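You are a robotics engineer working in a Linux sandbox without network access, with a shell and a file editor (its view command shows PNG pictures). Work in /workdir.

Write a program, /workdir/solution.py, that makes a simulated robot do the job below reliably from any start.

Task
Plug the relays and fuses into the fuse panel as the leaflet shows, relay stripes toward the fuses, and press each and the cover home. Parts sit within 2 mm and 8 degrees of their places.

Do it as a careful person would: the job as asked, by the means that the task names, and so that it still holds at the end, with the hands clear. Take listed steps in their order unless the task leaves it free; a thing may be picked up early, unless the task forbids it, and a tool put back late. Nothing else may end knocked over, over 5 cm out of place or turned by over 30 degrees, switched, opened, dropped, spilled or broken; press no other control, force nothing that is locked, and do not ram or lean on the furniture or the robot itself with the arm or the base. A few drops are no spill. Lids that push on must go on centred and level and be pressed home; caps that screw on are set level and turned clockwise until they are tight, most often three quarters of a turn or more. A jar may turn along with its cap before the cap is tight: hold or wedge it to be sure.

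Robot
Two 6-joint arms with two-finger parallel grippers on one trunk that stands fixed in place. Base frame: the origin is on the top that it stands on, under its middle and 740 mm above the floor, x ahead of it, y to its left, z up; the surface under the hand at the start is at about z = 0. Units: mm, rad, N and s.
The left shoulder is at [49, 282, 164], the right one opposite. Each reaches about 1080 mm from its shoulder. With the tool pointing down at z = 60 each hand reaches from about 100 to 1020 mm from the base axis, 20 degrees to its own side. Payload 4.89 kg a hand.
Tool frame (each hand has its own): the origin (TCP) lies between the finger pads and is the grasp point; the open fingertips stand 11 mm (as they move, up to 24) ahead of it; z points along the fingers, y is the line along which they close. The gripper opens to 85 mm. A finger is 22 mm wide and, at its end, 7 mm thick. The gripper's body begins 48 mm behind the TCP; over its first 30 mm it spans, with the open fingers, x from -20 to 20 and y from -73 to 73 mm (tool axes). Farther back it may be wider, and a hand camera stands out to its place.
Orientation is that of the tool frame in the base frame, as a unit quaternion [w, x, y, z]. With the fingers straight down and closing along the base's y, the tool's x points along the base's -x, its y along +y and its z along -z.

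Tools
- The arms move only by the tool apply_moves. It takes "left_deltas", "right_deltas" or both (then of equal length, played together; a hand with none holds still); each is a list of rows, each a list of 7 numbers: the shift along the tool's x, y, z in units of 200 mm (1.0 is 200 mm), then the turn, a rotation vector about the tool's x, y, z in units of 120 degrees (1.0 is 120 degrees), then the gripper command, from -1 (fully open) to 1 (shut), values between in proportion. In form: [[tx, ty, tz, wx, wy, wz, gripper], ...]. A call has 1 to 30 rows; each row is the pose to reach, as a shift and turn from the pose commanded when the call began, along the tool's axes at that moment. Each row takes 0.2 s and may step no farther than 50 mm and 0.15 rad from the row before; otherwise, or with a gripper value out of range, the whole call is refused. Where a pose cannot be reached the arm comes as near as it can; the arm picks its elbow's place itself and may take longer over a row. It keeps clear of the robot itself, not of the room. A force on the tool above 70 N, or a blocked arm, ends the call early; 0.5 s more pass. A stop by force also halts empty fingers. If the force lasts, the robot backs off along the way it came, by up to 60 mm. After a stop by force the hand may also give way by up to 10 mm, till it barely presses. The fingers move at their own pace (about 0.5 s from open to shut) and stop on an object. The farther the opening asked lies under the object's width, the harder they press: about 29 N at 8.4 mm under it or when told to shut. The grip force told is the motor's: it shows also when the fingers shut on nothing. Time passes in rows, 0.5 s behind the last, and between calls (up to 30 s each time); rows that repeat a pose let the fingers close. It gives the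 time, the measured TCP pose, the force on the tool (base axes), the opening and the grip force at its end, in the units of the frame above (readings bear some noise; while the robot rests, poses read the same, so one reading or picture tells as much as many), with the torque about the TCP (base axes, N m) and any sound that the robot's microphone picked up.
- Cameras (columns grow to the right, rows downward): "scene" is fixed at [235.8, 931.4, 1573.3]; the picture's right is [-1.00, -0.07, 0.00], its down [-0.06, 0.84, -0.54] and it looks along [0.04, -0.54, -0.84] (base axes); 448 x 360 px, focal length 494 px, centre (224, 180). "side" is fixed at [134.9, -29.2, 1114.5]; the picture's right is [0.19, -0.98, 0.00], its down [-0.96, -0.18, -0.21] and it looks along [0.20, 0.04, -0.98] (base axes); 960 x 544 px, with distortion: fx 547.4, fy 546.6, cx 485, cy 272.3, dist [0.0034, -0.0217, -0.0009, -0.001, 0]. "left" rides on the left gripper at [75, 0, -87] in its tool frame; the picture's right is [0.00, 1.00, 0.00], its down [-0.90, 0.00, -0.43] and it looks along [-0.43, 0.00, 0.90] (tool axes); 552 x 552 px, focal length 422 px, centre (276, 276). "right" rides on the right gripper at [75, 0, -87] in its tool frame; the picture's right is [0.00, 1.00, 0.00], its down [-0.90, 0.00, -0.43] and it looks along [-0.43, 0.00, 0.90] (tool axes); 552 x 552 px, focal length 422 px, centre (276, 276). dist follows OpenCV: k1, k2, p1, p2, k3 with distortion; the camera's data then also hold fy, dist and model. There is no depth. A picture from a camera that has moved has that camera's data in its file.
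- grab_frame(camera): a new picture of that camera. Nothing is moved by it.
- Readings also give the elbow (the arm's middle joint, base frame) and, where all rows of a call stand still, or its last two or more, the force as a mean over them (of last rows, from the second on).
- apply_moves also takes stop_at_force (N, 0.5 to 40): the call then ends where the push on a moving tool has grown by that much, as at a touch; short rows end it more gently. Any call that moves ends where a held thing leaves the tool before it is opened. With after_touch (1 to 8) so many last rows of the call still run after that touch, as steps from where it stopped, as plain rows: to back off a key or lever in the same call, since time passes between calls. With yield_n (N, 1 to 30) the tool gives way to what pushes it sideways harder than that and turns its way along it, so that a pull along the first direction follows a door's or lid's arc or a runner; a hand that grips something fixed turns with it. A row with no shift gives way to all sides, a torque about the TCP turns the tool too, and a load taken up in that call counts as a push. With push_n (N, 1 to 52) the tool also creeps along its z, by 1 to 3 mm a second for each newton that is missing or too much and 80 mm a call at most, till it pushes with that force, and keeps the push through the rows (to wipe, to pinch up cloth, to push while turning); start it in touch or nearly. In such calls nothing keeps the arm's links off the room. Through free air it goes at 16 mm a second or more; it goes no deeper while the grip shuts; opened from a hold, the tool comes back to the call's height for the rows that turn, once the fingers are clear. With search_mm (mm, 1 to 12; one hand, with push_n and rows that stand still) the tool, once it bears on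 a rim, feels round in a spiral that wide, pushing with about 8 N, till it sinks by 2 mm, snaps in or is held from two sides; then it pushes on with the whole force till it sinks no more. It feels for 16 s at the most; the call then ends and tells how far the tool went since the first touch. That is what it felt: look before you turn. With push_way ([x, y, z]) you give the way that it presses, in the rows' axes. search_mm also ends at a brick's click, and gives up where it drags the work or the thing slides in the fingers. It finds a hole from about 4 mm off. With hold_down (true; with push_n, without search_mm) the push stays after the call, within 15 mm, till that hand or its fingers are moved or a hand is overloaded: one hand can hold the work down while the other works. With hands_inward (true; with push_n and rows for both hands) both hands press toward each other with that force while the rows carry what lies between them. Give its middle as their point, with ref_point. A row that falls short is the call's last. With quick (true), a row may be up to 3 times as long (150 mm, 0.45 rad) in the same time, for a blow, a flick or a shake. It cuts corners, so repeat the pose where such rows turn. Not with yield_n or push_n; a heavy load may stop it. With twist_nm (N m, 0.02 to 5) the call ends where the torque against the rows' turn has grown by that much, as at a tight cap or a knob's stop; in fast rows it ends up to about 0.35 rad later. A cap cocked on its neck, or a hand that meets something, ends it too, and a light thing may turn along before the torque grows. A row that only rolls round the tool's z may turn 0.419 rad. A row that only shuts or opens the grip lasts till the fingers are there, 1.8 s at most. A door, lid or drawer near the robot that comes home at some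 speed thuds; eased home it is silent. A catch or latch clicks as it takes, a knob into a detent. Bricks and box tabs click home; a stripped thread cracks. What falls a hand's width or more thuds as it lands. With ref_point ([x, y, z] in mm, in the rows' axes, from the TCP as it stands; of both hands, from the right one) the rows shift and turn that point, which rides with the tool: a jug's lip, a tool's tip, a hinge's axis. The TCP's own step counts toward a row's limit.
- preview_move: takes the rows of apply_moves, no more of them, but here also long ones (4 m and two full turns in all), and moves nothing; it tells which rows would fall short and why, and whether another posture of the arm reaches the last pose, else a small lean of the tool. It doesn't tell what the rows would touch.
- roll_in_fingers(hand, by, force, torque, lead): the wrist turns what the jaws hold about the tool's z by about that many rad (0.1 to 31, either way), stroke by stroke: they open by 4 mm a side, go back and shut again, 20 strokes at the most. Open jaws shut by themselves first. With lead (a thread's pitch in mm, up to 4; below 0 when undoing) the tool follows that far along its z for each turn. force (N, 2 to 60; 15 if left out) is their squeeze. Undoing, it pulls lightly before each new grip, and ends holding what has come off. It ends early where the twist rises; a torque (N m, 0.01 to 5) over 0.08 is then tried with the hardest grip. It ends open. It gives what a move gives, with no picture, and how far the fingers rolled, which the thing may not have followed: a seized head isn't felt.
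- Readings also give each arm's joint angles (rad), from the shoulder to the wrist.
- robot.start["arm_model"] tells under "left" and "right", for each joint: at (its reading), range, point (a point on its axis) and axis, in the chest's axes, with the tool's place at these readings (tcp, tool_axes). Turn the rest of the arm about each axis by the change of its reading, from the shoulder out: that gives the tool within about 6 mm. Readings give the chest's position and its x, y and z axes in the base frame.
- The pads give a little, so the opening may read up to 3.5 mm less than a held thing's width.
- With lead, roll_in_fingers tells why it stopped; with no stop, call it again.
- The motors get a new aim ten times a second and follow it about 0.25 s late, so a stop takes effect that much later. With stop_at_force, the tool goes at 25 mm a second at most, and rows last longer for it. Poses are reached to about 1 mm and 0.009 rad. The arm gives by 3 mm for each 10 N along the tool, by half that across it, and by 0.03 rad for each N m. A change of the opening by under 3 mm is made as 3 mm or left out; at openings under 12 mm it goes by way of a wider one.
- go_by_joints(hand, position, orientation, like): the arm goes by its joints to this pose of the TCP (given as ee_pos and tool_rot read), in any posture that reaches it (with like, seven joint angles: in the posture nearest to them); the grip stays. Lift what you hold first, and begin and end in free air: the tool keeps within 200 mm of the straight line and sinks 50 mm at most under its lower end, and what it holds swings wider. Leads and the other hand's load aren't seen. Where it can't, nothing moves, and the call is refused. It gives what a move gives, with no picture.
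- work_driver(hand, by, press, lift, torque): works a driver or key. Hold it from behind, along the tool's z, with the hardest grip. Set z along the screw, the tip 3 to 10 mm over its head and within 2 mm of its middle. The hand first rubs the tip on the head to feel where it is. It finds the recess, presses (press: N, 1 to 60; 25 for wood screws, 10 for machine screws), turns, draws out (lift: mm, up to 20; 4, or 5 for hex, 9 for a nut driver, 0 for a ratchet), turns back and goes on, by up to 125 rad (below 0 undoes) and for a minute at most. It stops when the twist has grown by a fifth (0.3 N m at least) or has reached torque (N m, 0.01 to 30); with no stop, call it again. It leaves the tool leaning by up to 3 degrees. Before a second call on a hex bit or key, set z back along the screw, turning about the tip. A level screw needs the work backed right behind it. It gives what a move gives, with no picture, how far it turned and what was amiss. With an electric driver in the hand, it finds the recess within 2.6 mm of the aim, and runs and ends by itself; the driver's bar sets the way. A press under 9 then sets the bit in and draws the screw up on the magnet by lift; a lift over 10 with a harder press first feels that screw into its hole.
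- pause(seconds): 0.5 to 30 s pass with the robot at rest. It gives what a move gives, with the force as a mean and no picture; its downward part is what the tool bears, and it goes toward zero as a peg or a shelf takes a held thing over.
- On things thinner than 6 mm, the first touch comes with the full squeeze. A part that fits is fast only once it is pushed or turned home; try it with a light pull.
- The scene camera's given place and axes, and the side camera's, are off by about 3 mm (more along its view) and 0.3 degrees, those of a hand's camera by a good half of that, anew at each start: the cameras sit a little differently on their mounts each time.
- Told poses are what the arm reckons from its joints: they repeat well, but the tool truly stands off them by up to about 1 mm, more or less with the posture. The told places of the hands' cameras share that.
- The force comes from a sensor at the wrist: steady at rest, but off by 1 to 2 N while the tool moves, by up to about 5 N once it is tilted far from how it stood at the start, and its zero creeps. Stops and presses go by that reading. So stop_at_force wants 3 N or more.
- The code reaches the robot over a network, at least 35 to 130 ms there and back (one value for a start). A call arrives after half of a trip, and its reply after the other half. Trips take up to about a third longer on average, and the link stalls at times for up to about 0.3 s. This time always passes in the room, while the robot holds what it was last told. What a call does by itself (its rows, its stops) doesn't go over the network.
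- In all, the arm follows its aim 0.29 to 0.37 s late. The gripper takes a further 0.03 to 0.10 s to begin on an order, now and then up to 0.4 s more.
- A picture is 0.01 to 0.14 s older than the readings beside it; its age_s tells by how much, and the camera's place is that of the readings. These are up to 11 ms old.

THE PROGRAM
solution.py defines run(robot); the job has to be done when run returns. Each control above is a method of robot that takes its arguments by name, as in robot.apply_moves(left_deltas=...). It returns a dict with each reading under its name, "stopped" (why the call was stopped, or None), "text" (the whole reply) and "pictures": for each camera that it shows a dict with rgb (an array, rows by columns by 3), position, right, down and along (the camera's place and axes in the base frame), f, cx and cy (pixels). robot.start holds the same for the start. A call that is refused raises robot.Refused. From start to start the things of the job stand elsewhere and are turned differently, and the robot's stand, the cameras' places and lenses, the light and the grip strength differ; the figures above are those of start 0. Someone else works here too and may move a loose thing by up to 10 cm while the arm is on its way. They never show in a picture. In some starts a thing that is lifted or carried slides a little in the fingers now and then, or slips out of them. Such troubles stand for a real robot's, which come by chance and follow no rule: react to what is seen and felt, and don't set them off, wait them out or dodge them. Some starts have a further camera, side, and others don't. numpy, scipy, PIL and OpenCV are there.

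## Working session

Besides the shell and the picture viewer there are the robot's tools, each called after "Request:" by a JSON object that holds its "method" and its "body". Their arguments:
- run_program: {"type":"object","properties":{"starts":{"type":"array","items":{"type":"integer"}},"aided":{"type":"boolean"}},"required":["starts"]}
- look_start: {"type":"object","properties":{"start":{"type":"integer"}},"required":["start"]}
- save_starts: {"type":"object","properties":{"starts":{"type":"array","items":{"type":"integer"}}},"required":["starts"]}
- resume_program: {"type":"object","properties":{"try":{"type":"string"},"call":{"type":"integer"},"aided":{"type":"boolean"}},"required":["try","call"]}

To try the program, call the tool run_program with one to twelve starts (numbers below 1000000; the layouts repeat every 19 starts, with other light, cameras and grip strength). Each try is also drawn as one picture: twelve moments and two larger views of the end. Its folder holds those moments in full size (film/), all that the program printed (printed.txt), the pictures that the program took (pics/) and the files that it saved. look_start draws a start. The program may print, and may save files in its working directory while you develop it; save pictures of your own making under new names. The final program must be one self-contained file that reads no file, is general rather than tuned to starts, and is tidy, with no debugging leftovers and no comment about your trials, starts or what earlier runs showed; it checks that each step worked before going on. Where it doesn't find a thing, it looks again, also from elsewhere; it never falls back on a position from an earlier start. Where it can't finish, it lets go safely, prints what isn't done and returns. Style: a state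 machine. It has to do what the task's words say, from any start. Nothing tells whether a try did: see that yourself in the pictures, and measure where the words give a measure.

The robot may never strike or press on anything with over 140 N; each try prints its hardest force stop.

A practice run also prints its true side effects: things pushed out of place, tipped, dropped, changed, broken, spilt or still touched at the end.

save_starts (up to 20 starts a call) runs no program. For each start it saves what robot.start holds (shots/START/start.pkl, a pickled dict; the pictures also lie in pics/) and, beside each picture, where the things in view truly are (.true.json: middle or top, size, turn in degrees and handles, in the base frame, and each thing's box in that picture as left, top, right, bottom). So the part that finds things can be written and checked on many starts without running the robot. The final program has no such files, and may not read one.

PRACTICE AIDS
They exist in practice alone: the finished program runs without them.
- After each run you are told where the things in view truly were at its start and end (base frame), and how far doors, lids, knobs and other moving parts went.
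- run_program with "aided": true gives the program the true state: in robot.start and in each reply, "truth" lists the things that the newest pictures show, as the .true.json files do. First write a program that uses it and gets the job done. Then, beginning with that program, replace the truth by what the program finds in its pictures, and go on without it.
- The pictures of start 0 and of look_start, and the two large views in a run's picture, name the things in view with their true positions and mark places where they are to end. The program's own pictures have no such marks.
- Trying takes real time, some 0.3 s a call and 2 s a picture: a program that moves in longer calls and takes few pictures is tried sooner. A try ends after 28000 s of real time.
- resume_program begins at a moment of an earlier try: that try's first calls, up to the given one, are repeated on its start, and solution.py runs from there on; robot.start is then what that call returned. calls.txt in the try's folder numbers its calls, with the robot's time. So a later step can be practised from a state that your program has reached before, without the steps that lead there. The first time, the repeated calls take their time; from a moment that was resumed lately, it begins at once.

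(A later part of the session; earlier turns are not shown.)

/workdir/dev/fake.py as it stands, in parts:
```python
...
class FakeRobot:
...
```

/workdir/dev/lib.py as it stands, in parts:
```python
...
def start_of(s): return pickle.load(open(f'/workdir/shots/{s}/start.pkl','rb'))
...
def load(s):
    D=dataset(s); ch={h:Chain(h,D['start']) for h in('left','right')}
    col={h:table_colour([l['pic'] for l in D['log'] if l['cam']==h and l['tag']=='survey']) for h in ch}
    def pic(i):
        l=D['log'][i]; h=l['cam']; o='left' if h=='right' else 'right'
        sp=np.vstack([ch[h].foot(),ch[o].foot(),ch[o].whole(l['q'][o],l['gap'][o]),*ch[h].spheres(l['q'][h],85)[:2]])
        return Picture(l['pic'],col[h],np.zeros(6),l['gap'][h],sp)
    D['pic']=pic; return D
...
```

```bash
cd /workdir; cat src/c_body.py src/i_rig.py src/d_arm.py
```

```text
# --------------------------------------------------------------------------------------
# The robot's body: kinematics and room to move
# --------------------------------------------------------------------------------------

UPPER_ARM, FOREARM, WRIST_SIDEWAYS, WRIST_AHEAD, WRIST_TO_TCP = 425.0, 392.2, 133.3, 99.7, 242.0
FINGERS_DOWN = np.diag([-1.0, 1.0, -1.0, 1.0])
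CAMERA_PITCH = 25.5 * DEG
CAMERA_ON_TOOL = shift((75, 0, -87)) @ turn(Y, -CAMERA_PITCH) @ turn(Z, 90 * DEG)
WIDE_OPEN = 85.0
PAD_HALF_WIDTH = 11.0
# Distance behind the fingertip, and the finger's thickness and half width there.
FINGER_PROFILE = [(0, 7.5, 11), (3, 8.5, 11), (6, 10, 11), (12, 12.5, 11), (19, 15, 11),
                  (26, 18.5, 11), (36, 25, 14), (47, 33, 19)]
POST = [Box.spanning((-44, -44, 0), (44, 44, 70)), Box.spanning((-95, -34, 60), (38, 34, 110)),
        Box.spanning((-20, -25, 84), (77, 25, 114)), Box.spanning((-500, -25, 100), (25, 25, 1200))]
# Joint angles that keep an idle arm high and its shoulder turned one of three ways.
PARKINGS = [np.array([swing, -0.15, 1.2, 1.05, math.pi / 2, 0.0]) for swing in (-0.6, -1.4, 0.15)]


def fingertip(gap):
    """How far the fingertips stand ahead of the TCP at this opening."""
    return math.sqrt(57.5 ** 2 - (gap / 2 - 5.7) ** 2) - 33.7


def finger_points(gap):
    rows = [(across * half, side * (gap / 2 + depth), fingertip(gap) - back)
            for back, thickness, half in FINGER_PROFILE for depth in (0, thickness)
            for across in (-1, -0.5, 0, 0.5, 1) for side in (-1, 1)
            if (back < 10 or across in (-1, 0, 1)) and (depth or back < 40)]
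    return np.array(rows)


def hand_spheres(gap):
    """The gripper behind its fingers as spheres (x, y, z, radius) in the tool's frame."""
    rows = [(0, y, -62, 22) for y in (-54, -27, 0, 27, 54)]
    rows += [(0, side * (gap / 2 + 15), -40, 19) for side in (-1, 1)]
    rows += [(0, 0, z, 40) for z in (-100, -125, -150)]
    rows += [(50, 0, -112, 18)] + [(x, y, -98, 21) for x in (72, 90) for y in (-10, 10)]
    rows += [(-45, y, z, 13) for y in (-10, 10) for z in (-88, -108)]
    return np.array(rows, float)


def sphere_gaps(a, b):
    """The least gap between two sets of spheres, for each entry of the stack."""
    first, second = a[..., :3], b[..., :3]
    squares = (dot(first, first)[..., :, None] + dot(second, second)[..., None, :]
               - 2 * first @ np.swapaxes(second, -1, -2))
    return (np.sqrt(np.maximum(squares, 0)) - a[..., :, None, 3] - b[..., None, :, 3]).min(axis=(-2, -1))


class Chain:
    """The six joints of one arm."""

    def __init__(self, name, start):
        model = start["arm_model"][name]
        self.side = 1.0 if name == "left" else -1.0
        self.base = np.array(start["chest position"]) + model["point"][0]
        self.limits = np.delete(np.array(model["range"]), 2, axis=0)

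    def links(self, q):
        """The elbow, the wrist's root, the sideways axis, the wrist's axis and the tool's pose."""
        swing = turn(Z, -self.side * q[..., 0])
        ahead, sideways = swing[..., :3, 0], -self.side * swing[..., :3, 1]
        slopes = np.cumsum(q[..., 1:3], axis=-1)[..., None]
        limbs = np.sin(slopes) * ahead[..., None, :] + np.cos(slopes) * Z
        elbow = self.base + UPPER_ARM * limbs[..., 0, :]
        root = elbow + FOREARM * limbs[..., 1, :]
        wrist = swing @ turn(Y, q[..., 1] + q[..., 2] - q[..., 3])
        tool = (wrist @ turn(X, self.side * (q[..., 4] - math.pi / 2))
                @ turn(Z, self.side * q[..., 5]) @ FINGERS_DOWN)
        tool[..., :3, 3] = (root + WRIST_SIDEWAYS * sideways + WRIST_AHEAD * wrist[..., :3, 0]
                            + WRIST_TO_TCP * tool[..., :3, 2])
        return elbow, root, sideways, wrist[..., :3, 0], tool

    def tool(self, q):
        return self.links(q)[-1]

    def solve(self, tool):
        """Joint angles for tool poses, and whether each is within comfortable reach."""
        along = tool[..., :3, 2]
        centre = origin_of(tool) - WRIST_TO_TCP * along - self.base
        radius = length(centre[..., :2])
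        yaw = heading(centre) + self.side * np.arcsin(np.minimum(WRIST_SIDEWAYS / radius, 1))
        swing = turn(Z, yaw)
        ahead, left = swing[..., :3, 0], swing[..., :3, 1]
        axis = unit(np.cross(along, left))
        pitch = np.arctan2(-axis[..., 2], dot(axis, ahead))
        root = centre - WRIST_AHEAD * axis
        out, up = dot(root, ahead), root[..., 2]
        cosine = (out ** 2 + up ** 2 - UPPER_ARM ** 2 - FOREARM ** 2) / (2 * UPPER_ARM * FOREARM)
        bend = np.arccos(np.clip(cosine, -1, 1))
        lean = np.arctan2(out, up) - np.arctan2(FOREARM * np.sin(bend), UPPER_ARM + FOREARM * np.cos(bend))
        tip = np.arccos(np.clip(-self.side * dot(along, left), -1, 1))
        rest = inverse(swing @ turn(Y, pitch) @ turn(X, self.side * (tip - math.pi / 2))) @ tool @ FINGERS_DOWN
        q = np.stack([-self.side * yaw, lean, bend, lean + bend - pitch, tip,
                      self.side * heading(rest[..., :3, 0])], axis=-1)
        inside = (q > self.limits[:, 0] + 0.06) & (q < self.limits[:, 1] - 0.06)
        return q, inside.all(axis=-1) & (radius > 175) & (np.abs(bend - 1.55) < 1.2) & (np.sin(tip) > 0.3)

    def foot(self):
        return np.array([(*self.base[:2], z, r) for z, r in ((20, 78), (100, 63), (180, 63))])

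    def spheres(self, q, gap):
        """The shoulder with the upper arm, the forearm, the wrist and the hand, as spheres."""
        elbow, root, sideways, axis, tool = self.links(q)
        base = np.broadcast_to(self.base, elbow.shape)
        corner = root + WRIST_SIDEWAYS * sideways
        centre, along = corner + WRIST_AHEAD * axis, tool[..., :3, 2]

        def rod(start, end, count, radius):
            centres = np.moveaxis(np.linspace(start, end, count), 0, -2)
            return np.concatenate([centres, np.full(centres.shape[:-1] + (1,), radius)], axis=-1)

        upper = [rod(base + 90 * sideways, base + 155 * sideways, 2, 64),
                 rod(base + 138 * sideways, elbow + 138 * sideways, 8, 57)]
        fore = [rod(elbow + 15 * sideways, elbow + 155 * sideways, 3, 64), rod(elbow, root, 8, 46)]
        wrist = [rod(root - 28 * sideways, corner, 5, 46), rod(corner - 32 * axis, centre, 4, 47),
                 rod(centre - 28 * along, centre + 70 * along, 3, 46)]
        hand = hand_spheres(gap)
        radii = np.broadcast_to(hand[:, 3:], elbow.shape[:-1] + hand[:, 3:].shape)
        hand = [placed(tool, hand[:, :3]), radii]
        return [np.concatenate(group, axis=-2) for group in (upper, fore, wrist)] + [np.concatenate(hand, -1)]

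    def whole(self, q, gap):
        """All that moves, fingers included, as one set of spheres."""
        tool = self.tool(q)
        tips = placed(tool, grid([0], (-gap / 2 - 8, gap / 2 + 8), (-15, 10)))
        tips = np.concatenate([tips, np.full(tips.shape[:-1] + (1,), 18.0)], axis=-1)
        return np.concatenate(self.spheres(q, gap) + [tips], axis=-2)


@dataclass
class Room:
    """What an arm has to keep clear of: boxes, and the other arm in one of some postures."""
    boxes: list
    postures: list
    self_margin: float

    HAND_MARGIN, ARM_MARGIN = 2.0, 10.0

    def clearance(self, chain, tools, gap, load=None, on_table=False):
        """The room to spare at each tool pose, far below zero where it is out of reach.

        The load is given as points in the tool's frame. With on_table, the fingers and the
        load may come right down to the table.
        """
        q, reached = chain.solve(tools)
        spare = np.full(reached.shape, -1000.0)
        if not reached.any():
            return spare
        q, tools = q[reached], tools[reached]
        upper, fore, wrist, hand = chain.spheres(q, gap)
        fine = finger_points(gap) if load is None else np.vstack([finger_points(gap), load])
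        points = placed(tools, fine)
        arm = np.concatenate([upper, fore, wrist], axis=-2)
        lowest = points[..., 2].min(axis=-1)
        least = np.where(lowest > -0.5, 100.0, lowest) if on_table else lowest
        for spheres, margin in ((hand, self.HAND_MARGIN), (arm, self.ARM_MARGIN)):
            least = np.minimum(least, (spheres[..., 2] - spheres[..., 3]).min(axis=-1) - margin)
        reach = length(fine).max()
        for box in POST + self.boxes:
            distance = box.distance(origin_of(tools))
            near = distance < reach + 40
            if near.any():
                least[near] = np.minimum(least[near], box.distance(points[near]).min(axis=-1))
            for spheres, margin, extent in ((hand, self.HAND_MARGIN, 230), (arm, self.ARM_MARGIN, 2000)):
                near = (distance < extent) & ((spheres[..., 2] - spheres[..., 3]).min(axis=-1)
                                              < box.corners()[:, 2].max() + 40)
                if near.any():
                    gaps = box.distance(spheres[near, :, :3]) - spheres[near, :, 3]
                    least[near] = np.minimum(least[near], gaps.min(axis=-1) - margin)
        tips = np.concatenate([points[:, ::7], np.zeros(points[:, ::7].shape[:-1] + (1,))], axis=-1)
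        grip = np.concatenate([hand, tips], axis=-2)
        ends = np.concatenate([grip, wrist], axis=-2)
        clear = least > -5
        grip, ends, whole = grip[clear], ends[clear], np.concatenate([grip, arm], axis=-2)[clear]
        others = np.max([sphere_gaps(whole, posture) for posture in self.postures], axis=0)
        gaps = [sphere_gaps(ends, upper[clear]), sphere_gaps(ends, chain.foot()), sphere_gaps(grip, fore[clear]),
                others + 0.25 * self.self_margin]
        posts = [(box.distance(whole[..., :3]) - whole[..., 3]).min(axis=-1) - 0.4 * self.self_margin for box in POST]
        least[clear] = np.min([least[clear], *posts, np.min(gaps, axis=0) - self.self_margin], axis=0)
        spare[reached] = least
        return spare

    def route(self, chain, start, goal, gap, load=None):
        """A dense path of tool poses from start to goal that stays as low as it can, or None."""
        ends = np.array([start, goal])
        spares = self.clearance(chain, ends, gap, load)
        if spares[1] < 0:
            return None

        def leg(*choices):
            """The first free path through one of these lists of stops."""
            for stops, straight in itertools.product(choices, (True, False)):
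                path = np.concatenate([sweep(chain, a, b, straight) for a, b in zip(stops, stops[1:])])
                # The margin grows from what the ends leave to its full size.
                away = length((origin_of(path)[:, None] - origin_of(ends))[..., :2])
                margins = np.minimum((spares - 1 + 0.08 * away).min(axis=1), 12)
                if (all((self.clearance(chain, path[::step], gap, load) >= margins[::step]).all() for step in (8, 1))
                        and np.abs(np.diff(chain.solve(path)[0], axis=0)).max() < 0.4):
                    return list(path)
            return []

        for lift in (0, 20, 45, 80, 140, 220, 350):
            path = leg([start, raised(start, lift), raised(goal, lift), goal])
            if path:
            stops = waypoints(chain, ends, min(ends[:, 2, 3].min(), 250) + lift)
            for stop in stops[self.clearance(chain, stops, gap, load) > 15][:6 * (lift > 20)]:
                there = leg([start, raised(start, max(stop[2, 3] - start[2, 3], 0)), stop], [start, stop])
                back = there and leg([stop, raised(goal, max(stop[2, 3] - goal[2, 3], 0)), goal], [stop, goal])
                if back:
                    return np.array(there + back)
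        return None


def waypoints(chain, ends, height):
    """Poses with the fingers down in the open middle of the table, those nearest to the way first."""
    joints = chain.solve(ends)[0]
    stops = shift(grid((200, 300, 400, 500), chain.side * np.array([-60, 60, 180, 300]), [height])) @ FINGERS_DOWN
    stops = stops @ turn(Z, chain.side * (joints[:, 5].mean() - chain.solve(stops)[0][:, 5]))
    return stops[np.argsort(length(chain.solve(stops)[0][:, None] - joints).sum(axis=1))]


def sweep(chain, start, goal, straight):
    """Poses that turn as the joints would, along a line or along the joints' own arc."""
    ends = chain.solve(np.array([start, goal]))[0]
    count = 2 + int(max(apart(start, goal)[0] / 12, np.abs(ends[1] - ends[0]).sum() / 0.05))
    poses = chain.tool(np.linspace(*ends, count))
    line = np.linspace(origin_of(start), origin_of(goal), count)
    kept = slice(0, 3) if straight else slice(2, 3)
    poses[:, kept, 3] = line[:, kept]
    poses[0], poses[-1] = start, goal
    return poses


def view_poses(target, distance, tilts, bearings):
    """Tool poses whose camera looks at the target, tilted from straight down toward a bearing."""
    tilt, bearing = grid(tilts, bearings).T
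    tools = turn(Z, bearing) @ turn(Y, CAMERA_PITCH - tilt) @ FINGERS_DOWN
    cameras = tools @ CAMERA_ON_TOOL
    return shift(target - distance * cameras[:, :3, 2] - origin_of(cameras)) @ tools


# --------------------------------------------------------------------------------------
# Both arms among the things on the table
# --------------------------------------------------------------------------------------

# What is kept clear of until the table has been seen, and the layer that no route enters.
UNKNOWN_TABLE = [Box.spanning((400, -350, 0), (900, 400, 275)), Box.spanning((-100, -700, 0), (900, 700, 50))]
UNKNOWN_WALL = Box.spanning((640, -2000, 0), (1200, 2000, 2000))
LOW_LAYER = Box.spanning((-2000, -2000, 0), (2000, 2000, 30))
NEXT_TABLES = [Box.spanning((x, side * 1160 - 500, -PANEL_TOP), (600, side * 1160 + 500, top))
               for side in (-1, 1) for x, top in ((-600, 50), (170, 280))]


class Rig:
    """Moves the arms about without touching anything, and takes pictures."""

    def __init__(self, robot):
        self.robot = robot
        self.arms = [Arm(robot, "left"), Arm(robot, "right")]
        self.things, self.keep_out = [], list(UNKNOWN_TABLE)
        self.table_colours = {}

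    def other(self, arm):
        return self.arms[1 - self.arms.index(arm)]

    def room(self, arm, margin, things=None, postures=PARKINGS):
        other = self.other(arm)
        boxes = [box for thing in (self.things if things is None else things) for box in thing.boxes()]
        return Room(self.keep_out + boxes,
                    [np.vstack([other.chain.foot(), other.chain.whole(q, WIDE_OPEN)]) for q in postures], margin)

    def route(self, arm, goal, posture, margin, load=None):
        room = self.room(arm, margin, postures=[posture])
        room.boxes.append(LOW_LAYER)
        return room.route(arm.chain, arm.aim, goal, max(arm.opening, arm.gap), load)

    def park(self, arm, parkings=PARKINGS):
        for margin, q in itertools.product(SELF_MARGINS, parkings):
            path = self.route(arm, arm.chain.tool(q), self.other(arm).joints, margin)
            if path is not None and (arm.can_follow(path) or margin == SELF_MARGINS[-1]):
                arm.opening = WIDE_OPEN if arm.gap > 60 else arm.opening
                if arm.follow(path):
                    return True
        return False

    def go(self, arm, goal, load=None, then=()):
        """Brings the tool to a pose from which it can go on to these, with the other arm out of its way."""
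        other = self.other(arm)
        self.arms = [arm, other]
        parkings = sorted(PARKINGS, key=lambda q: length(q - other.joints))
        for margin, q in itertools.product(SELF_MARGINS, parkings):
            path = self.route(arm, goal, q, margin, load)
            if (path is not None and (length(q - other.joints) < 0.1 or self.park(other, [q]))
                    and arm.can_follow(path, then)):
                return arm.follow(path)
        return False

    def shoot(self, arm):
        """A shot of a hand's camera, and where the robot was when it was taken."""
        other = self.other(arm)
        spheres = np.vstack([arm.chain.foot(), other.chain.foot(), other.chain.whole(other.joints, other.gap),
                             *arm.chain.spheres(arm.joints, arm.gap)[:2]])
        return self.robot.grab_frame(camera=arm.name)["pictures"][arm.name], arm.gap, spheres

    def picture(self, arm, hidden_by, exposure=None):
        shot, gap, spheres = exposure or self.shoot(arm)
        picture = Picture(shot, self.table_colours[arm.name], arm.camera_error, gap, spheres)
        picture.hide(hidden_by)
        return picture

    def sight(self, arm, tools, points, things):
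        """For each tool pose, which of the points its camera would see."""
        cameras = tools @ CAMERA_ON_TOOL
        own = np.concatenate(arm.chain.spheres(arm.chain.solve(tools)[0], WIDE_OPEN)[:3], axis=-2)
        fixed = np.vstack([arm.chain.foot(), self.other(arm).chain.foot()])
        seen = in_frame(cameras, points)
        for row, eye, spheres in zip(seen, origin_of(cameras), own):
            row &= ~blocked(eye, points, np.vstack([spheres, fixed]))
            for box in POST + [box for thing in things for box in thing.boxes()]:
                row &= entry_depth(box, eye, points - eye) > 1
        return seen

    def open_views(self, arm, tools, margin):
        room = self.room(arm, margin)
        room.boxes.append(LOW_LAYER)
        return tools[room.clearance(arm.chain, tools, WIDE_OPEN) > 8]

    def look(self, target, direction, distance, hidden_by, earlier=(), arms=None):
        """A picture of a point from about that direction and distance, unlike the earlier ones; or None."""
        tools = np.concatenate([view_poses(target, distance + more, np.array([8, 24, 40, 54]) * DEG,
                                           np.arange(0, 360, 20) * DEG) for more in (0, 70)])
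        near = [thing for thing in hidden_by if min(box.distance(target) for box in thing.boxes()) < 150]
        points = target + grid((-12, 0, 12), (-12, 0, 12), [4])
        offers = []
        for margin, (rank, arm) in itertools.product(SELF_MARGINS[:2], enumerate(arms or self.arms)):
            views = self.open_views(arm, tools, margin)
            if len(views):
                rays = origin_of(views @ CAMERA_ON_TOOL) - target
                travel = np.abs(arm.chain.solve(views)[0] - arm.joints).max(axis=-1)
                merits = (3 * unit(rays) @ direction + 3 * self.sight(arm, views, points, near).mean(axis=-1)
                          - 0.08 * travel - length(rays) / 300 - 0.1 * rank + margin / 100)
                for picture in earlier:
                    likeness = unit(rays) @ unit(picture.eye - target)
                    merits -= np.where(likeness > 0.99, np.inf, 1.5 * ramp(likeness, 0.88, 0.97))
                offers += [(merits[index], arm, views[index]) for index in np.argsort(-merits)[:3]
                           if np.isfinite(merits[index])]
        for _, arm, view in sorted(offers, key=lambda offer: -offer[0])[:4]:
            arm.opening = WIDE_OPEN
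            if self.go(arm, view):
                return self.picture(arm, hidden_by)
        return None

    def scan(self, hidden_by):
        """Pictures that cover the table, each time from other places."""
        cells = grid(np.arange(-60, 720, 40), np.arange(-620, 661, 40), [10])
        worth = np.where((np.abs(cells[:, 1]) < 480) & (cells[:, 0] < 600), 1, 0.35)
        seen, exposures = np.zeros(len(cells)), []
        for arm in list(self.arms):
            arm.opening = WIDE_OPEN
            targets = grid((80, 230, 380, 530), arm.chain.side * np.array([0, 160, 320, 480]), [0])
            targets[:, :2] += RANDOM.uniform(-30, 30, 2)
            bearings = (np.arange(8) + RANDOM.uniform()) * 45 * DEG
            views = np.concatenate([view_poses(target, 430, [0, 22 * DEG], bearings) for target in targets])
            views = self.open_views(arm, views, SELF_MARGINS[0])
            sights = self.sight(arm, views, cells, []) & (arm.chain.side * cells[:, 1] > -60)
            for _ in range(7):
                gains = sights @ (worth * 0.35 ** seen)
                best = np.argmax(gains / (3 + np.abs(arm.chain.solve(views)[0] - arm.joints).max(axis=-1)))
                if self.go(arm, views[best]):
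                    exposures.append((arm, self.shoot(arm)))
                    seen += sights[best]
                sights[best] = False
        for arm in self.arms:
            if arm.name not in self.table_colours:
                self.table_colours[arm.name] = table_colour([shot for by, (shot, _, _) in exposures if by is arm])
        return [self.picture(arm, hidden_by, exposure) for arm, exposure in exposures]


# --------------------------------------------------------------------------------------
# Driving one arm
# --------------------------------------------------------------------------------------

class Arm:
    """Turns tool poses into rows of apply_moves and keeps the newest readings."""

    MAX_ROWS, ROW_LENGTH, ROW_TURN = 24, 42.0, 0.125

    def __init__(self, robot, name):
        self.robot, self.name = robot, name
        self.chain = Chain(name, robot.start)
        self.reply = robot.start
        self.aim = self.pose
        self.opening = WIDE_OPEN
        self.camera_error = np.zeros(6)

    @property
    def pose(self):
        w, x, y, z = self.reply[self.name + "_tool_rot"]
        return pose_of(Rotation.from_quat([x, y, z, w]).as_matrix(), self.reply[self.name + "_ee_pos"])

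    @property
    def joints(self):
        return np.delete(self.reply[self.name + "_joint angles"], 2)

    @property
    def gap(self):
        return self.reply[self.name + "_finger_gap"]

    def rows(self, poses):
        steps = inverse(self.aim) @ np.array(poses)
        turns = turn_vector(steps)
        for last, vector in zip(turns, turns[1:]):
            # Past half a turn, a row has to go on the same way round as the one before.
            vector += 2 * math.pi * unit(vector) * np.round(unit(vector) @ (last - vector) / (2 * math.pi))
        grip = np.full((len(steps), 1), 1 - 2 * self.opening / WIDE_OPEN)
        rows = np.hstack([origin_of(steps) / 200, turns / (120 * DEG), grip])
        return {self.name + "_deltas": rows.tolist()}

    def can_follow(self, path, then=()):
        """Whether the robot's own check lets the arm run along a path and on through some more poses."""
        picked = np.unique(np.linspace(0, len(path) - 1, 30 - len(then)).astype(int))
        try:
            return "would meet" not in self.robot.preview_move(**self.rows([*path[picked], *then]))["text"]
        except self.robot.Refused:
            return False

    def send(self, poses, **options):
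        """One call through these poses. Tells whether it ran to its end."""
        try:
            self.reply = self.robot.apply_moves(**self.rows(poses), **options)
        except self.robot.Refused:
            return False
        ended = not self.reply["stopped"]
        distance, angle = apart(poses[-1], self.pose)
        # The commanded pose is not told: track it, and draw it toward the readings.
        trusted = ended and "push_n" not in options and distance < 1.6 and angle < 0.02
        self.aim = between(poses[-1], self.pose, 0.3 if trusted else 1.0)
        return ended

    def follow(self, path):
        """Runs along a dense path in as few rows as the limits allow."""
        rows, last = [], self.aim
        for here, ahead in zip(path, [*path[1:], None]):
            if ahead is None:
                rows += [here, here]
                break
            distance, angle = apart(last, ahead)
            corner = apart(here, ahead)[0] < 1e-6 < apart(last, here)[0]
            if corner or distance > self.ROW_LENGTH or angle > self.ROW_TURN:
                rows += [here] * (2 if corner else 1)
                last = here
        while rows:
            batch, rows = rows[:self.MAX_ROWS - 2], rows[self.MAX_ROWS - 2:]
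            if (not self.send([between(self.aim, batch[0], 0.5), *batch, batch[-1]])
                    or apart(batch[-1], self.pose)[0] > 8):
                return False
        return True

    def line(self, goal, step=25.0, rest=1, **options):
        """Goes straight to a pose nearby, in rows of about that length."""
        distance, angle = apart(self.aim, goal)
        count = min(max(1, math.ceil(max(distance / step, angle / 0.1))), self.MAX_ROWS - rest)
        return self.send(between(self.aim, goal, [*np.arange(1, count + 1) / count] + [1] * rest), **options)

    def grip(self, opening):
        self.opening = opening
        self.send([self.aim] * 3)
```

```bash
cd /workdir; cat src/a_geometry.py src/b_things.py; cat dev/fake.py dev/evaldrop.py
```

```text
"""Plugs the relays and fuses into the fuse panel, presses each home and fits the cover.

Lengths are in mm, angles in rad, forces in N. Poses are 4 x 4 matrices in the base frame;
most helpers also take stacks of them.
"""
import enum
import itertools
import math
from dataclasses import dataclass, field

import cv2
import numpy as np
from scipy import ndimage
from scipy.optimize import least_squares
from scipy.spatial.transform import Rotation

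# --------------------------------------------------------------------------------------
# Geometry
# --------------------------------------------------------------------------------------

X, Y, Z = np.eye(3)
DEG = math.pi / 180
CORNERS = np.array(list(itertools.product((-1.0, 1.0), repeat=3)))


def length(v):
    return np.linalg.norm(v, axis=-1)


def unit(v):
    return v / np.maximum(length(v), 1e-9)[..., None]


def dot(a, b):
    return np.sum(a * b, axis=-1)


def pose_of(axes=np.eye(3), origin=(0.0, 0.0, 0.0)):
    axes, origin = np.asarray(axes, float), np.asarray(origin, float)
    pose = np.zeros(np.broadcast_shapes(axes.shape[:-2], origin.shape[:-1]) + (4, 4))
    pose[..., :3, :3], pose[..., :3, 3], pose[..., 3, 3] = axes, origin, 1.0
    return pose


def shift(offset):
    return pose_of(origin=offset)


def turn(axis, angle=1.0):
    """The turn about an axis through the origin, by the angle times the axis' length."""
    vector = np.asarray(angle, float)[..., None] * axis
    axes = Rotation.from_rotvec(vector.reshape(-1, 3)).as_matrix()
    return pose_of(axes.reshape(vector.shape + (3,)))


def turn_vector(pose):
    axes = pose[..., :3, :3]
    return Rotation.from_matrix(axes.reshape(-1, 3, 3)).as_rotvec().reshape(axes.shape[:-1])


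def frame(x, z, origin=(0.0, 0.0, 0.0)):
    x, z = np.broadcast_arrays(x, z)
    return pose_of(np.stack([x, np.cross(z, x), z], axis=-1), origin)


def inverse(pose):
    axes = np.swapaxes(pose[..., :3, :3], -1, -2)
    return pose_of(axes, -(axes @ pose[..., :3, 3:])[..., 0])


def placed(pose, points):
    """Points (n, 3) given in a frame, as seen from outside it."""
    return points @ np.swapaxes(pose[..., :3, :3], -1, -2) + pose[..., None, :3, 3]


def origin_of(pose):
    return pose[..., :3, 3]


def raised(pose, height):
    return shift(np.asarray(height, float)[..., None] * Z) @ pose


def upright(x, y, yaw, z=0.0):
    return shift(np.stack(np.broadcast_arrays(x, y, z), axis=-1)) @ turn(Z, yaw)


def heading(v):
    return np.arctan2(v[..., 1], v[..., 0])


def between(start, goal, shares):
    """Poses on the straight way from start to goal."""
    shares = np.asarray(shares, float)
    poses = start @ turn(turn_vector(inverse(start) @ goal), shares)
    poses[..., :3, 3] = origin_of(start) + shares[..., None] * (origin_of(goal) - origin_of(start))
    return poses


def apart(a, b):
    """The distance and the angle between two poses."""
    step = inverse(a) @ b
    return length(origin_of(step)), length(turn_vector(step))


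def nudged(pose, twist):
    """The pose after a small shift and turn (six numbers) in its own axes."""
    twist = np.asarray(twist, float)
    return pose @ shift(twist[..., :3]) @ turn(twist[..., 3:])


def grid(*ranges):
    return np.array(list(itertools.product(*ranges)), float)


@dataclass
class Box:
    pose: np.ndarray
    half: np.ndarray

    @classmethod
    def spanning(cls, low, high):
        low, high = np.array(low, float), np.array(high, float)
        return cls(shift((low + high) / 2), (high - low) / 2)

    def moved(self, pose):
        return Box(pose @ self.pose, self.half)

    def corners(self):
        return placed(self.pose, CORNERS * self.half)

    def distance(self, points):
        """How far points lie outside the box; below zero inside it."""
        excess = np.abs((points - origin_of(self.pose)) @ self.pose[:3, :3]) - self.half
        return length(np.maximum(excess, 0)) + np.minimum(excess.max(axis=-1), 0)


# --------------------------------------------------------------------------------------
# The things of the job
# --------------------------------------------------------------------------------------

# The panel's frame lies in its top face, x from the fuse row toward the relay row. A part's
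# frame lies in the middle of its top face and is parallel to the panel's once it is plugged
# in. The other things have theirs on the table, under their middle. The table is given in the
# panel's frame, the wall in the leaflet's.
PANEL_TOP = 26.0
PIN_LENGTH = 11.0
FUSE_ROW, FUSE_PITCH, FUSE_HEIGHT = -30.0, 27.0, 22.0
RELAY_ROW, RELAY_PITCH, RELAY_HEIGHT = 34.0, 48.0, 27.6
COVER_HEIGHT = 28.0
ON_LEAFLET = shift((-96, 0, 0)) @ turn(Y, -60 * DEG)
LEAFLET_BOARD = Box.spanning((0, -210, -2), (306, 210, 0)).moved(ON_LEAFLET)
TABLE = Box.spanning((-420, -610, -200), (430, 610, -PANEL_TOP))
GROUND = Box.spanning((-2000, -2000, -200), (2000, 2000, 0))
WALL = Box.spanning((115, -2000, 0), (600, 2000, 2000))

SHAPES = {
    "fuse": [Box.spanning((-14.4, -4.2, -22), (14.4, 4.2, 0)),
             Box.spanning((-12.2, -1.5, -33), (12.2, 1.5, -22))],
    "relay": [Box.spanning((-14.15, -14.15, -27.6), (14.15, 14.15, 0)),
              Box.spanning((-11, -9, -38.6), (9, 9, -27.6))],
    "cover": [Box.spanning((-21, -114, 0), (21, 114, COVER_HEIGHT))],
    "panel": [Box.spanning((-64, -124, -PANEL_TOP), (58, 124, 0)),
              Box.spanning((-14, -142, -PANEL_TOP), (14, 142, -16)),
              Box.spanning((58, 76, -PANEL_TOP), (74, 100, 0))]
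             + [Box.spanning((-45, y - 2.5, 0), (-15, y + 2.5, 8)) for y in (-109, 109)],
    "relay block": [Box.spanning((-60, -85, 0), (60, 85, 21))],
    "fuse block": [Box.spanning((-60, -78, 0), (60, 78, 21))],
    "leaflet": [Box.spanning((0, -210, -150), (306, 210, 0)).moved(ON_LEAFLET),
                Box.spanning((-97, -212, 0), (97, 212, 3))],
}
# A part at rest: how it is turned, and how high the middle of its body is above the support.
LYING = {"fuse": (turn(X, 88 * DEG), 4.2), "relay": (turn(X, 90 * DEG), 14.0), "cover": (np.eye(4), 14.0)}
ON_ITS_PINS = (np.eye(4), 24.8)
STANDING = {"fuse": [(turn(Y, 90 * DEG), 14.2), (turn(X, 180 * DEG), 11.0)],
            "relay": [(turn(X, 180 * DEG), 13.8), ON_ITS_PINS],
            "cover": []}

# The leaflet's steps in their order: kind, colour and socket, counted from the left.
STEPS = [("relay", "black", 0), ("relay", "black", 2), ("relay", "blue", 1), ("relay", "blue", 4),
         ("relay", "white", 3), ("fuse", "yellow", 1), ("fuse", "yellow", 6), ("fuse", "green", 0),
         ("fuse", "green", 3), ("fuse", "orange", 4), ("fuse", "orange", 7), ("fuse", "red", 2),
         ("fuse", "blue", 5)]


def home_on_panel(kind, socket):
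    """The pose, in the panel's frame, of a part or the cover that is pressed home."""
    if kind == "fuse":
        return shift((FUSE_ROW, (3.5 - socket) * FUSE_PITCH, FUSE_HEIGHT))
    if kind == "relay":
        return shift((RELAY_ROW, (2 - socket) * RELAY_PITCH, RELAY_HEIGHT))
    return shift((FUSE_ROW, 0, 0))


@dataclass(eq=False)
class Thing:
    kind: str
    pose: np.ndarray
    colour: str = ""
    facing_known: bool = False

    @property
    def name(self):
        return f"{self.colour} {self.kind}".strip()

    def boxes(self):
        return [box.moved(self.pose) for box in SHAPES[self.kind]]

    @property
    def centre(self):
        """The middle of its body."""
        return origin_of(self.pose @ SHAPES[self.kind][0].pose)


def at_rest(kind, attitude, x, y, yaw, floor=0.0):
    """Poses of a part that rests in an attitude with its middle over these places."""
    tilt, height = attitude
    return upright(x, y, yaw, floor + height) @ tilt @ inverse(SHAPES[kind][0].pose)


def floor_under(point, things):
    """The height of the flat top that lies under a point."""
    tops = [box.corners()[:, 2].max() for thing in things if thing.kind not in ("fuse", "relay", "leaflet")
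            for box in thing.boxes()[:1] if box.distance(np.array([*point[:2], box.pose[2, 3]])) < 0]
    return max(tops, default=0.0)


def outline_points(kind):
    """Points on a thing's surface, in its frame, that stand for it in collision checks."""
    points = []
    for box in SHAPES[kind]:
        ranges = [np.linspace(-h, h, 2 + int(h // 10)) for h in box.half]
        points.append(placed(box.pose, grid(*ranges)))
    return np.vstack(points)


exec(open('/workdir/dev/lib.py').read())
class FakeRobot:
    def __init__(s,start): s.start=start
def world(s):
    D=dataset(s); old=pickle.load(open(f'/workdir/work/things{s}.pkl','rb'))
    panel=[t for t in old if t.kind=='panel'][0]
    things=[thing_of(t) for t in D['truth']]+[panel]
    things=[t for t in things if abs(t.centre[1])<600]
    for k in ('relay block','fuse block','leaflet'):
        if not any(t.kind==k for t in things): things+=[t for t in old if t.kind==k]
    for t in things: t.facing_known=True
    job=Job(FakeRobot(D['start'])); lf=[t for t in things if t.kind=='leaflet'][0]
    job.rig.things=things; job.fixed=[panel,lf]; job.panels={a:panel.pose for a in job.rig.arms}
    job.rig.keep_out=[WALL.moved(lf.pose)]+[b.moved(panel.pose) for b in NEXT_TABLES]
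    return job
def simulate(job,most=6,routes=True):
    out=[]
    for n in range(most):
        t0=time.time(); WAY.clear(); st=job.plan(); m=job.move; dt=time.time()-t0
        if st is not State.APPROACH: return out+['NONE'],False
        tool=job.part.pose@m.grasp; tag=('i' if m.plugs_in else 'F' if m.opening else 'D')+m.arm.name[0]+'%.0f'%(np.arccos(min(1,-tool[2,2]))/DEG)+('' if WAY['m']==55 else '/%d'%WAY['m'])
        if m.opening and not m.plugs_in and m.goal[2,2]>0.9: tag+='up'
        if routes:
            arm=m.arm; arm.opening=85; ok=False
            for margin,q in itertools.product(SELF_MARGINS,PARKINGS):
                arm.aim=arm.chain.tool(PARKINGS[0])
                if job.rig.route(arm,raised(tool,HOVER),q,margin) is not None: ok=True; break
            if not ok: out.append(tag+'!go'); job.failures.append((arm,tool)); continue
            if m.opening:
                arm.aim=raised(tool,HOVER); arm.opening=0; arm.reply=dict(arm.reply); arm.reply[arm.name+'_finger_gap']=28
                al=job.rig.things; job.rig.things=job.others; load=placed(inverse(m.grasp),outline_points(job.part.kind)); path=None
                for margin,q in itertools.product(SELF_MARGINS,PARKINGS):
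                    path=job.rig.route(arm,raised(m.goal@m.grasp,HOVER),q,margin,load)
                    if path is not None: break
                job.rig.things=al; arm.reply[arm.name+'_finger_gap']=85
                if path is None: out.append(tag+'!carry'); job.failures.append((arm,m.goal@m.grasp)); continue
                if path[:,2,3].max()>150: tag+='^%d'%path[:,2,3].max()
        out.append(tag+('(%.0fs)'%dt if dt>15 else ''))
        if m.plugs_in: job.part.pose=m.goal; return out,True
        job.part.pose=m.goal if m.opening else between(job.part.pose,m.goal,0.9)
    return out,False
WAY={}
_room=Rig.room
def _r(s,arm,margin,*a,**k):
    if a: WAY['m']=margin
    return _room(s,arm,margin,*a,**k)
Rig.room=_r
exec(open('/workdir/dev/fake.py').read())
import copy
base={s:world(s) for s in (0,1,2,3,4,5,6,8,9,10,12,13,18)}
def case(seed):
    rng=np.random.default_rng(seed); s=rng.choice(list(base)); job=copy.deepcopy(base[s]); n=rng.integers(0,14)
    for i in range(n+1):
        k,c,_=job.steps[0]; job.part=[t for t in job.rig.things if (t.kind,t.colour)==(k,c) and t not in job.fixed][0]
        if i<n: job.part.pose=job.home(job.rig.arms[0]); job.fixed.append(job.part); job.steps=job.steps[1:]
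    while True:
        xy=job.fixed[0].centre[:2]+rng.normal(0,1,2)*(130,230); atts=LAID_DOWN[k][:4]*2+STANDING[k]; a=rng.integers(len(atts))
        fl=floor_under(np.r_[xy,0],job.others); job.part.pose=at_rest(k,atts[a],*xy,rng.uniform(0,6.3),fl)
        pts=placed(job.part.pose,outline_points(k))
        if min(b.distance(pts).min() for b in POST+[b for t in job.others for b in t.boxes()])>-0.5 and min(length(pts[:,:2]-(60,y)).min() for y in(420,-420))>76 and xy[0]<job.fixed[1].pose[0,3] and abs(xy[1])<560: break
    return job,f'{seed} L{s} n{n} {job.part.name} {xy.round()} fl{fl:.0f} att{a}'
if __name__=='__main__':
  good=0; seeds=eval(sys.argv[1])
  for seed in seeds:
    job,txt=case(seed); t0=time.time(); seq,ok=simulate(job,8); good+=ok
    if not ok or len(seq)>3 or time.time()-t0>25 or any('^' in x and int(x.split('^')[1][:3])>250 for x in seq): print(txt,'+'.join(seq),'' if ok else 'FAIL','%.0fs'%(time.time()-t0),flush=True)
  print(good,'of',len(seeds))
```

```bash
cd /workdir; ls runs | tail -20; cat dev/trace.py; cat dev/lib.py | head -80; cat dev/resume.py; cat dev/show.sh dev/brief.sh
```

```text
017_start4
017_start5
017_start8
018_start2
018_start3
018_start4
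018_start5
019_start10
019_start13
019_start18
019_start6
019_start7
019_start9
020_start9
021_start201
021_start202
021_start204
021_start205
021_start206
021_start207


# ---- development tracing
import pickle, time, traceback
np.set_printoptions(precision=1,suppress=True,linewidth=200)
LOG=[]; SHOTS=[]; T0=time.time(); CUR={'state':'','calls':0,'truth':None}
def log(*a): LOG.append(' '.join(str(x) for x in a))
class Spy:
    def __init__(s,r): s.r=r; s.start=r.start; s.Refused=r.Refused
    def apply_moves(s,**k):
        try: r=s.r.apply_moves(**k)
        except s.Refused as e: log('    REFUSED',e); raise
        CUR['calls']+=1; CUR['time']=r['time']; h='left' if 'left_deltas' in k else 'right'
        j=CUR['job']; dep=''
        if CUR['state']=='PLUG_IN':
            a=j.move.arm; old=a.reply; a.reply=r; dep='off %s'%(origin_of(a.pose@inverse(j.move.grasp))-origin_of(j.move.goal)); a.reply=old
        heard=[l for l in r['text'].splitlines() if l.startswith('heard') or 'short' in l]
        if r['stopped'] or heard or (CUR['state']=='PLUG_IN' and k.get('stop_at_force',0)>7) or 'push_n' in k:
            log('      #%d'%CUR['calls'],h[0],np.array(r[h+'_ee_pos']),'F',np.array(r[h+'_force']),'gap',r[h+'_finger_gap'],k.get('stop_at_force',k.get('push_n','')),('stop' if 'changed by' in str(r['stopped']) else str(r['stopped'])[:150]) if r['stopped'] else '',dep,*[x[:150] for x in heard])
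        return r
    def grab_frame(s,camera):
        r=s.r.grab_frame(camera=camera); CUR['calls']+=1; CUR['truth']=r.get('truth'); return r
    def preview_move(s,**k):
        try: r=s.r.preview_move(**k)
        except s.Refused as e: log('    preview refused',e); raise
        CUR['calls']+=1
        if 'fall short' in r['text']: log('    preview',r['text'][:170])
        return r
    def __getattr__(s,n): return getattr(s.r,n)
def wrap(cls,name,after):
    f=getattr(cls,name) if cls else globals()[name]
    def g(*a,**k):
        r=f(*a,**k); after(r,*a,**k); return r
    setattr(cls,name,g) if cls else globals().__setitem__(name,g)
def _shot(r,rig,arm):
    p=dict(r[0]); p['jpg']=cv2.imencode('.png',p.pop('rgb'))[1]; j=CUR['job']
    SHOTS.append(dict(state=CUR['state'],call=CUR['calls'],pic=p,gap=r[1],spheres=r[2],cam=arm.name,err=arm.camera_error,pose=arm.pose,truth=CUR['truth'],colour=rig.table_colours.get(arm.name),
        things=[(t.kind,t.pose,t.colour) for t in j.others],part=j.part and (j.part.kind,j.part.pose,j.part.colour),grasp=j.move and j.move.grasp,goal=j.move and j.move.goal))
wrap(Rig,'shoot',_shot)
wrap(Rig,'go',lambda r,rig,arm,goal,*a,**k: r or log('    go FAILED',arm.name,origin_of(goal),'at',origin_of(arm.pose)))
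wrap(None,'examine',lambda r,t,p,o: log('    examine pic',len(SHOTS)-1,r[0].centre,'z',(10*r[0].pose[:3,2]).round(),'ev %.2f'%r[1],r[0].facing_known))
wrap(None,'refit',lambda r,t,p: t is CUR['job'].part and log('    refit pic',len(SHOTS)-1,origin_of(r[0])-origin_of(t.pose),'%.1fdeg'%(apart(r[0],t.pose)[1]/DEG),'ev %.2f'%r[1]))
wrap(Job,'push_home',lambda r,j,a,t: r or log('    push_home FAILED'))
wrap(None,'has_slid',lambda r,*a: r and log('    SLID pic',len(SHOTS)-1))
wrap(None,'true_to_colour',lambda r,t,p: r or log('    wrong colour'))
wrap(Job,'take_stock',lambda r,j,p: log('    stock',len(j.rig.things),[(t.name,*map(int,t.centre[:2])) for t in j.rig.things if t not in j.fixed] if CUR['state']=='SURVEY' else ''))
SNAPS={}; RESUME=None
import io,base64,zlib
class _P(pickle.Pickler):
    def persistent_id(s,o):
        if isinstance(o,Spy): return 'spy'
        if isinstance(o,Picture): return 'none'
        if isinstance(o,type) and o.__name__ in globals() and globals()[o.__name__] is o and o.__module__==Job.__module__: return 'cls:'+o.__name__
        if isinstance(o,dict) and 'pictures' in o and 'text' in o: return 'reply'
def snap(job):
    b=io.BytesIO(); _P(b).dump(job); return b.getvalue()
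def unsnap(data,spy,reply):
    u=pickle.Unpickler(io.BytesIO(data)); u.persistent_load=lambda k:{'spy':spy,'none':None,'reply':reply}[k] if k[:4]!='cls:' else globals()[k[4:]]
    job=u.load(); job.pictures=[]; return job
def run(robot):
    if RESUME:
        name,CUR['calls'],data=pickle.loads(zlib.decompress(base64.b64decode(RESUME))); job=unsnap(data,Spy(robot),robot.start); state=State[name]
    else: job=Job(Spy(robot)); state=State.START
    CUR['job']=job; seq=''
    try:
        while state is not State.DONE:
            CUR['state']=state.name
            if state is not State.START: SNAPS[CUR['calls'],state.name]=zlib.compress(snap(job))
            if state is State.APPROACH:
                m=job.move; log('    move',m.arm.name,'plug' if m.plugs_in else 'fetch' if m.opening else 'drag','lean %.0f'%(np.arccos(min(1,-(job.part.pose@m.grasp)[2,2]))/DEG),'open',m.opening,'merit %.2f'%m.merit,'to',origin_of(m.goal))
            log(state.name,len(STEPS)+1-len(job.steps),job.steps[0][:2] if job.steps and state is State.LOCATE else '','#%d t%.0f r%.0f'%(CUR['calls'],CUR.get('time',0),time.time()-T0))
            seq+={'SURVEY':'S','LOCATE':'l','DRAG':'D','SET_DOWN':'F','PLUG_IN':'i','PRESS':'p ','FIND_PANEL':'S ','CHECK_PARTS':'C '}.get(state.name,'')
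            if len(STEPS)+1-len(job.steps)>=STOP_AFTER: break
            state=getattr(job,state.name.lower())()
    except Exception:
        log(traceback.format_exc()); print(traceback.format_exc()[-600:])
    print(seq,'t%.0f r%.0f'%(CUR.get('time',0),time.time()-T0))
    open('log.txt','w').write('\n'.join(LOG)+'\n'); pickle.dump(SHOTS,open('shots.pkl','wb')); pickle.dump(SNAPS,open('snaps.pkl','wb'))
STOP_AFTER=99
import glob,sys,pickle,json,time
for _f in sorted(glob.glob('/workdir/src/[a-z]_*.py')): exec(compile(open(_f).read(),_f,'exec'))
sys.path.insert(0,'/workdir/dev')
from truth import truth
from mont import mont
np.set_printoptions(precision=2,suppress=True,linewidth=200)
def start_of(s): return pickle.load(open(f'/workdir/shots/{s}/start.pkl','rb'))
exec(open('/workdir/dev/truthworld.py').read())
def dataset(s):
    f=sorted(glob.glob(f'/workdir/runs/*_start{s}/data.pkl'))[-1]
    D=pickle.load(open(f,'rb'))
    for l in D['log']: l['pic']['rgb']=cv2.imdecode(l['pic'].pop('png'),1)
    D['truth']=[t for t in D['truth'] if t['name'].split()[-1] in('fuse','relay','cover','block','leaflet')]
    return D
def scatter(sets,xr,yr,size=560):
    im=np.full((size,size,3),255,np.uint8)
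    f=lambda x,y:(int((x-xr[0])/(xr[1]-xr[0])*size),int((yr[1]-y)/(yr[1]-yr[0])*size))
    st=0.1 if xr[1]-xr[0]<1.3 else 0.5
    for v in np.arange(-5,5,st):
        cv2.line(im,f(v,yr[0]),f(v,yr[1]),(225,)*3); cv2.line(im,f(xr[0],v),f(xr[1],v),(225,)*3)
        cv2.putText(im,'%.1f'%v,(f(v,0)[0],size-4),0,0.4,(0,0,0)); cv2.putText(im,'%.1f'%v,(2,f(0,v)[1]),0,0.4,(0,0,0))
    for c,P in sets:
        for x,y in P: cv2.circle(im,f(x,y),1,c,-1)
    return im
def load(s):
    D=dataset(s); ch={h:Chain(h,D['start']) for h in('left','right')}
    col={h:table_colour([l['pic'] for l in D['log'] if l['cam']==h and l['tag']=='survey']) for h in ch}
    def pic(i):
        l=D['log'][i]; h=l['cam']; o='left' if h=='right' else 'right'
        sp=np.vstack([ch[h].foot(),ch[o].foot(),ch[o].whole(l['q'][o],l['gap'][o]),*ch[h].spheres(l['q'][h],85)[:2]])
        return Picture(l['pic'],col[h],np.zeros(6),l['gap'][h],sp)
    D['pic']=pic; return D
def draw(im,p,boxes,c=(0,255,0),k=1,off=(0,0)):
    for b in boxes:
        uv,d=p.project(b.corners()); uv=((uv-off)*k-0.5)*16
        for i,j in itertools.combinations(range(8),2):
            if np.abs(CORNERS[i]-CORNERS[j]).sum()==2 and min(d[i],d[j])>5: cv2.line(im,np.int32(uv[i]),np.int32(uv[j]),c,1,cv2.LINE_AA,4)
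    return im
COLS=dict(black=(0,0,0),blue=(40,80,220),white=(150,150,170),yellow=(200,190,0),green=(0,170,0),orange=(255,130,0),red=(220,0,0))
def layout(things,title='',k=0.62):
    im=np.full((int(760*k),int(1200*k),3),255,np.uint8)
    f=lambda P:np.int32(np.c_[(600-P[:,1])*k,(660-P[:,0])*k]*16)
    for t in things:
        for b in t.boxes():
            cv2.polylines(im,[cv2.convexHull(f(b.corners()))],True,COLS.get(t.colour,(120,90,60)),1,cv2.LINE_AA,4)
    for c,r in(((60,420),78),((60,-420),78),((0,0),46)): cv2.circle(im,f(np.array([c]))[0],int(r*k*16),(90,90,90),1,cv2.LINE_AA,4)
    cv2.putText(im,title,(4,16),0,0.6,(0,0,0)); return im
def shots(run):
    S=pickle.load(open(f'/workdir/runs/{run}/shots.pkl','rb'))
    cols={s['cam']:s['colour'] for s in S if s['colour'] is not None}
    def pic(i,hide=True):
        s=S[i]; p=dict(s['pic']); p['rgb']=cv2.imdecode(p['jpg'],1)
        P=Picture(p,cols[s['cam']],s['err'],s['gap'],s['spheres'])
        if hide: P.hide([Thing(*t) for t in s['things']])
        return P
    return S,pic
# usage: resume.py RUN CALL STATE [STOP_AFTER]  -> builds solution.py
import sys,pickle,zlib,base64,subprocess
run,call,state=sys.argv[1],int(sys.argv[2]),sys.argv[3]
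data=zlib.decompress(pickle.load(open(f'/workdir/runs/{run}/snaps.pkl','rb'))[call,state])
open('/tmp/res.py','w').write('RESUME=%r\nSTOP_AFTER=%s\n'%(base64.b64encode(zlib.compress(pickle.dumps((state,call,data)))),sys.argv[4] if len(sys.argv)>4 else 99))
subprocess.run(['/workdir/build.sh','dev/trace.py','/tmp/res.py'])
#!/bin/bash
# show.sh run step [max lines]
awk -v s="$2" '/^[A-Z_]+ [0-9]+ /{on=($2==s)} on' runs/$1/log.txt | grep -v -E "^(PLAN|APPROACH|PICK|CARRY) " | cut -c1-${W:-170} | sed 's/  */ /g' | sed -n "${3:-1,60}p"
#!/bin/bash
# brief.sh RUNPREFIX : notable events
for f in runs/$1_start*/log.txt; do echo "$(basename $(dirname $f)) snaps $(grep -c 'heard: snap' $f) drops $(grep -c 'left the tool' $f) slid $(grep -c SLID $f) goFAIL $(grep -c 'go FAILED' $f) pecks $(grep -c ' 8 stop' $f)"; grep -E "REFUSED|wrong|push_home|blocked|its limit|out of reach|Traceback" $f | sed 's/  */ /g' | cut -c1-170 | head -${2:-4}; done
```

```bash
cd /workdir; cat > dev/fromsnap.py <<'E'
exec(open('/workdir/dev/fake.py').read())
import io,zlib
def job_of(run,call,state):
    data=zlib.decompress(pickle.load(open(f'/workdir/runs/{run}/snaps.pkl','rb'))[call,state])
    st=start_of(0)
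    u=pickle.Unpickler(io.BytesIO(data)); u.persistent_load=lambda k:{'spy':FakeRobot(st),'none':None,'reply':st}[k] if k[:4]!='cls:' else globals()[k[4:]]
    job=u.load(); job.pictures=[]; return job
E
grep -n -B8 -A6 "go FAILED" runs/021_start206/log.txt | cut -c1-200 | head -50
```

```text
233-SURVEY 10  #562 t1094 r627
234-    stock 18 [('relay block', 369, 226), ('fuse block', 369, -333), ('red fuse', 524, -243), ('orange fuse', 123, -347), ('blue fuse', 417, -240), ('cover', 502, -3)]
235-LOCATE 10 ('fuse', 'orange') #606 t1150 r657
236-    examine pic 119 [ 123.9 -346.7    4.2] z [10. -2.  0.] ev 0.86 True
237-    examine pic 120 [ 123.9 -347.2    4.2] z [10. -2.  0.] ev 0.79 True
238-PLAN 10  #619 t1186 r668
239-    move left drag lean 52 open 0.0 merit 0.00 to [ 147.5 -334.5    4.6]
240-APPROACH 10  #619 t1186 r670
241:    go FAILED left [ 130.6 -336.3   69.8] at [412.6 231.6 537.8]
242-PLAN 10  #619 t1186 r670
243-SURVEY 10  #619 t1186 r672
244-    stock 18 [('fuse block', 369, -334), ('relay block', 369, 226), ('red fuse', 524, -243), ('blue fuse', 417, -239), ('orange fuse', 123, -347), ('cover', 501, -2)]
245-LOCATE 10 ('fuse', 'orange') #667 t1257 r710
246-    examine pic 135 [ 124.2 -346.4    4.2] z [10. -2.  0.] ev 0.85 True
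247-    examine pic 136 [ 123.8 -347.2    4.2] z [10. -2.  0.] ev 0.78 True
248-PLAN 10  #681 t1298 r724
249-    move left drag lean 52 open 0.0 merit 0.00 to [ 147.4 -334.4    4.6]
250-APPROACH 10  #681 t1298 r726
251:    go FAILED left [ 130.5 -336.3   69.8] at [412.6 232.2 537.6]
252-PLAN 10  #681 t1298 r726
253-SURVEY 10  #681 t1298 r728
254-    stock 18 [('fuse block', 369, -334), ('relay block', 369, 226), ('red fuse', 524, -243), ('blue fuse', 417, -239), ('orange fuse', 123, -347), ('cover', 501, -2)]
255-LOCATE 10 ('fuse', 'orange') #728 t1376 r772
256-    examine pic 151 [ 124.  -346.7    4.2] z [10. -2.  0.] ev 0.86 True
257-    examine pic 152 [ 124.  -347.2    4.2] z [10. -2.  0.] ev 0.78 True
258-PLAN 10  #741 t1412 r785
259-    move left drag lean 52 open 0.0 merit 0.00 to [ 147.6 -334.3    4.6]
260-APPROACH 10  #741 t1412 r787
261:    go FAILED left [ 130.6 -336.3   69.8] at [412.4 231.5 537.1]
262-PLAN 10  #741 t1412 r787
263-SURVEY 10  #741 t1412 r789
264-    stock 18 [('relay block', 369, 226), ('fuse block', 369, -334), ('red fuse', 524, -243), ('blue fuse', 417, -240), ('orange fuse', 123, -347), ('cover', 502, -2)]
265-LOCATE 10 ('fuse', 'orange') #788 t1483 r827
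266-    examine pic 167 [ 123.9 -346.5    4.2] z [10. -2.  0.] ev 0.85 True
267-    examine pic 168 [ 123.9 -346.8    4.2] z [10. -2.  0.] ev 0.79 True
268-PLAN 10  #801 t1520 r842
269-    move left drag lean 52 open 0.0 merit 0.00 to [ 147.5 -334.     4.6]
270-APPROACH 10  #801 t1520 r844
271:    go FAILED left [ 130.6 -335.9   69.8] at [413.1 231.5 537.6]
272-PLAN 10  #801 t1520 r844
273-SURVEY 10  #801 t1520 r846
274-    stock 18 [('relay block', 369, 226), ('fuse block', 369, -334), ('red fuse', 524, -243), ('blue fuse', 417, -239), ('orange fuse', 123, -347), ('cover', 501, -2)]
275-LOCATE 10 ('fuse', 'orange') #848 t1591 r882
276-    examine pic 183 [ 124.1 -346.7    4.2] z [10. -2.  0.] ev 0.86 True
277-    examine pic 184 [ 124.1 -347.     4.2] z [10. -2.  0.] ev 0.78 True
278-PLAN 10  #861 t1628 r896
279-    move left drag lean 52 open 0.0 merit 0.00 to [ 147.7 -334.2    4.6]
280-APPROACH 10  #861 t1628 r898
281:    go FAILED left [ 130.8 -336.1   69.8] at [411.8 231.9 537.5]
282-PLAN 10  #861 t1628 r898
```

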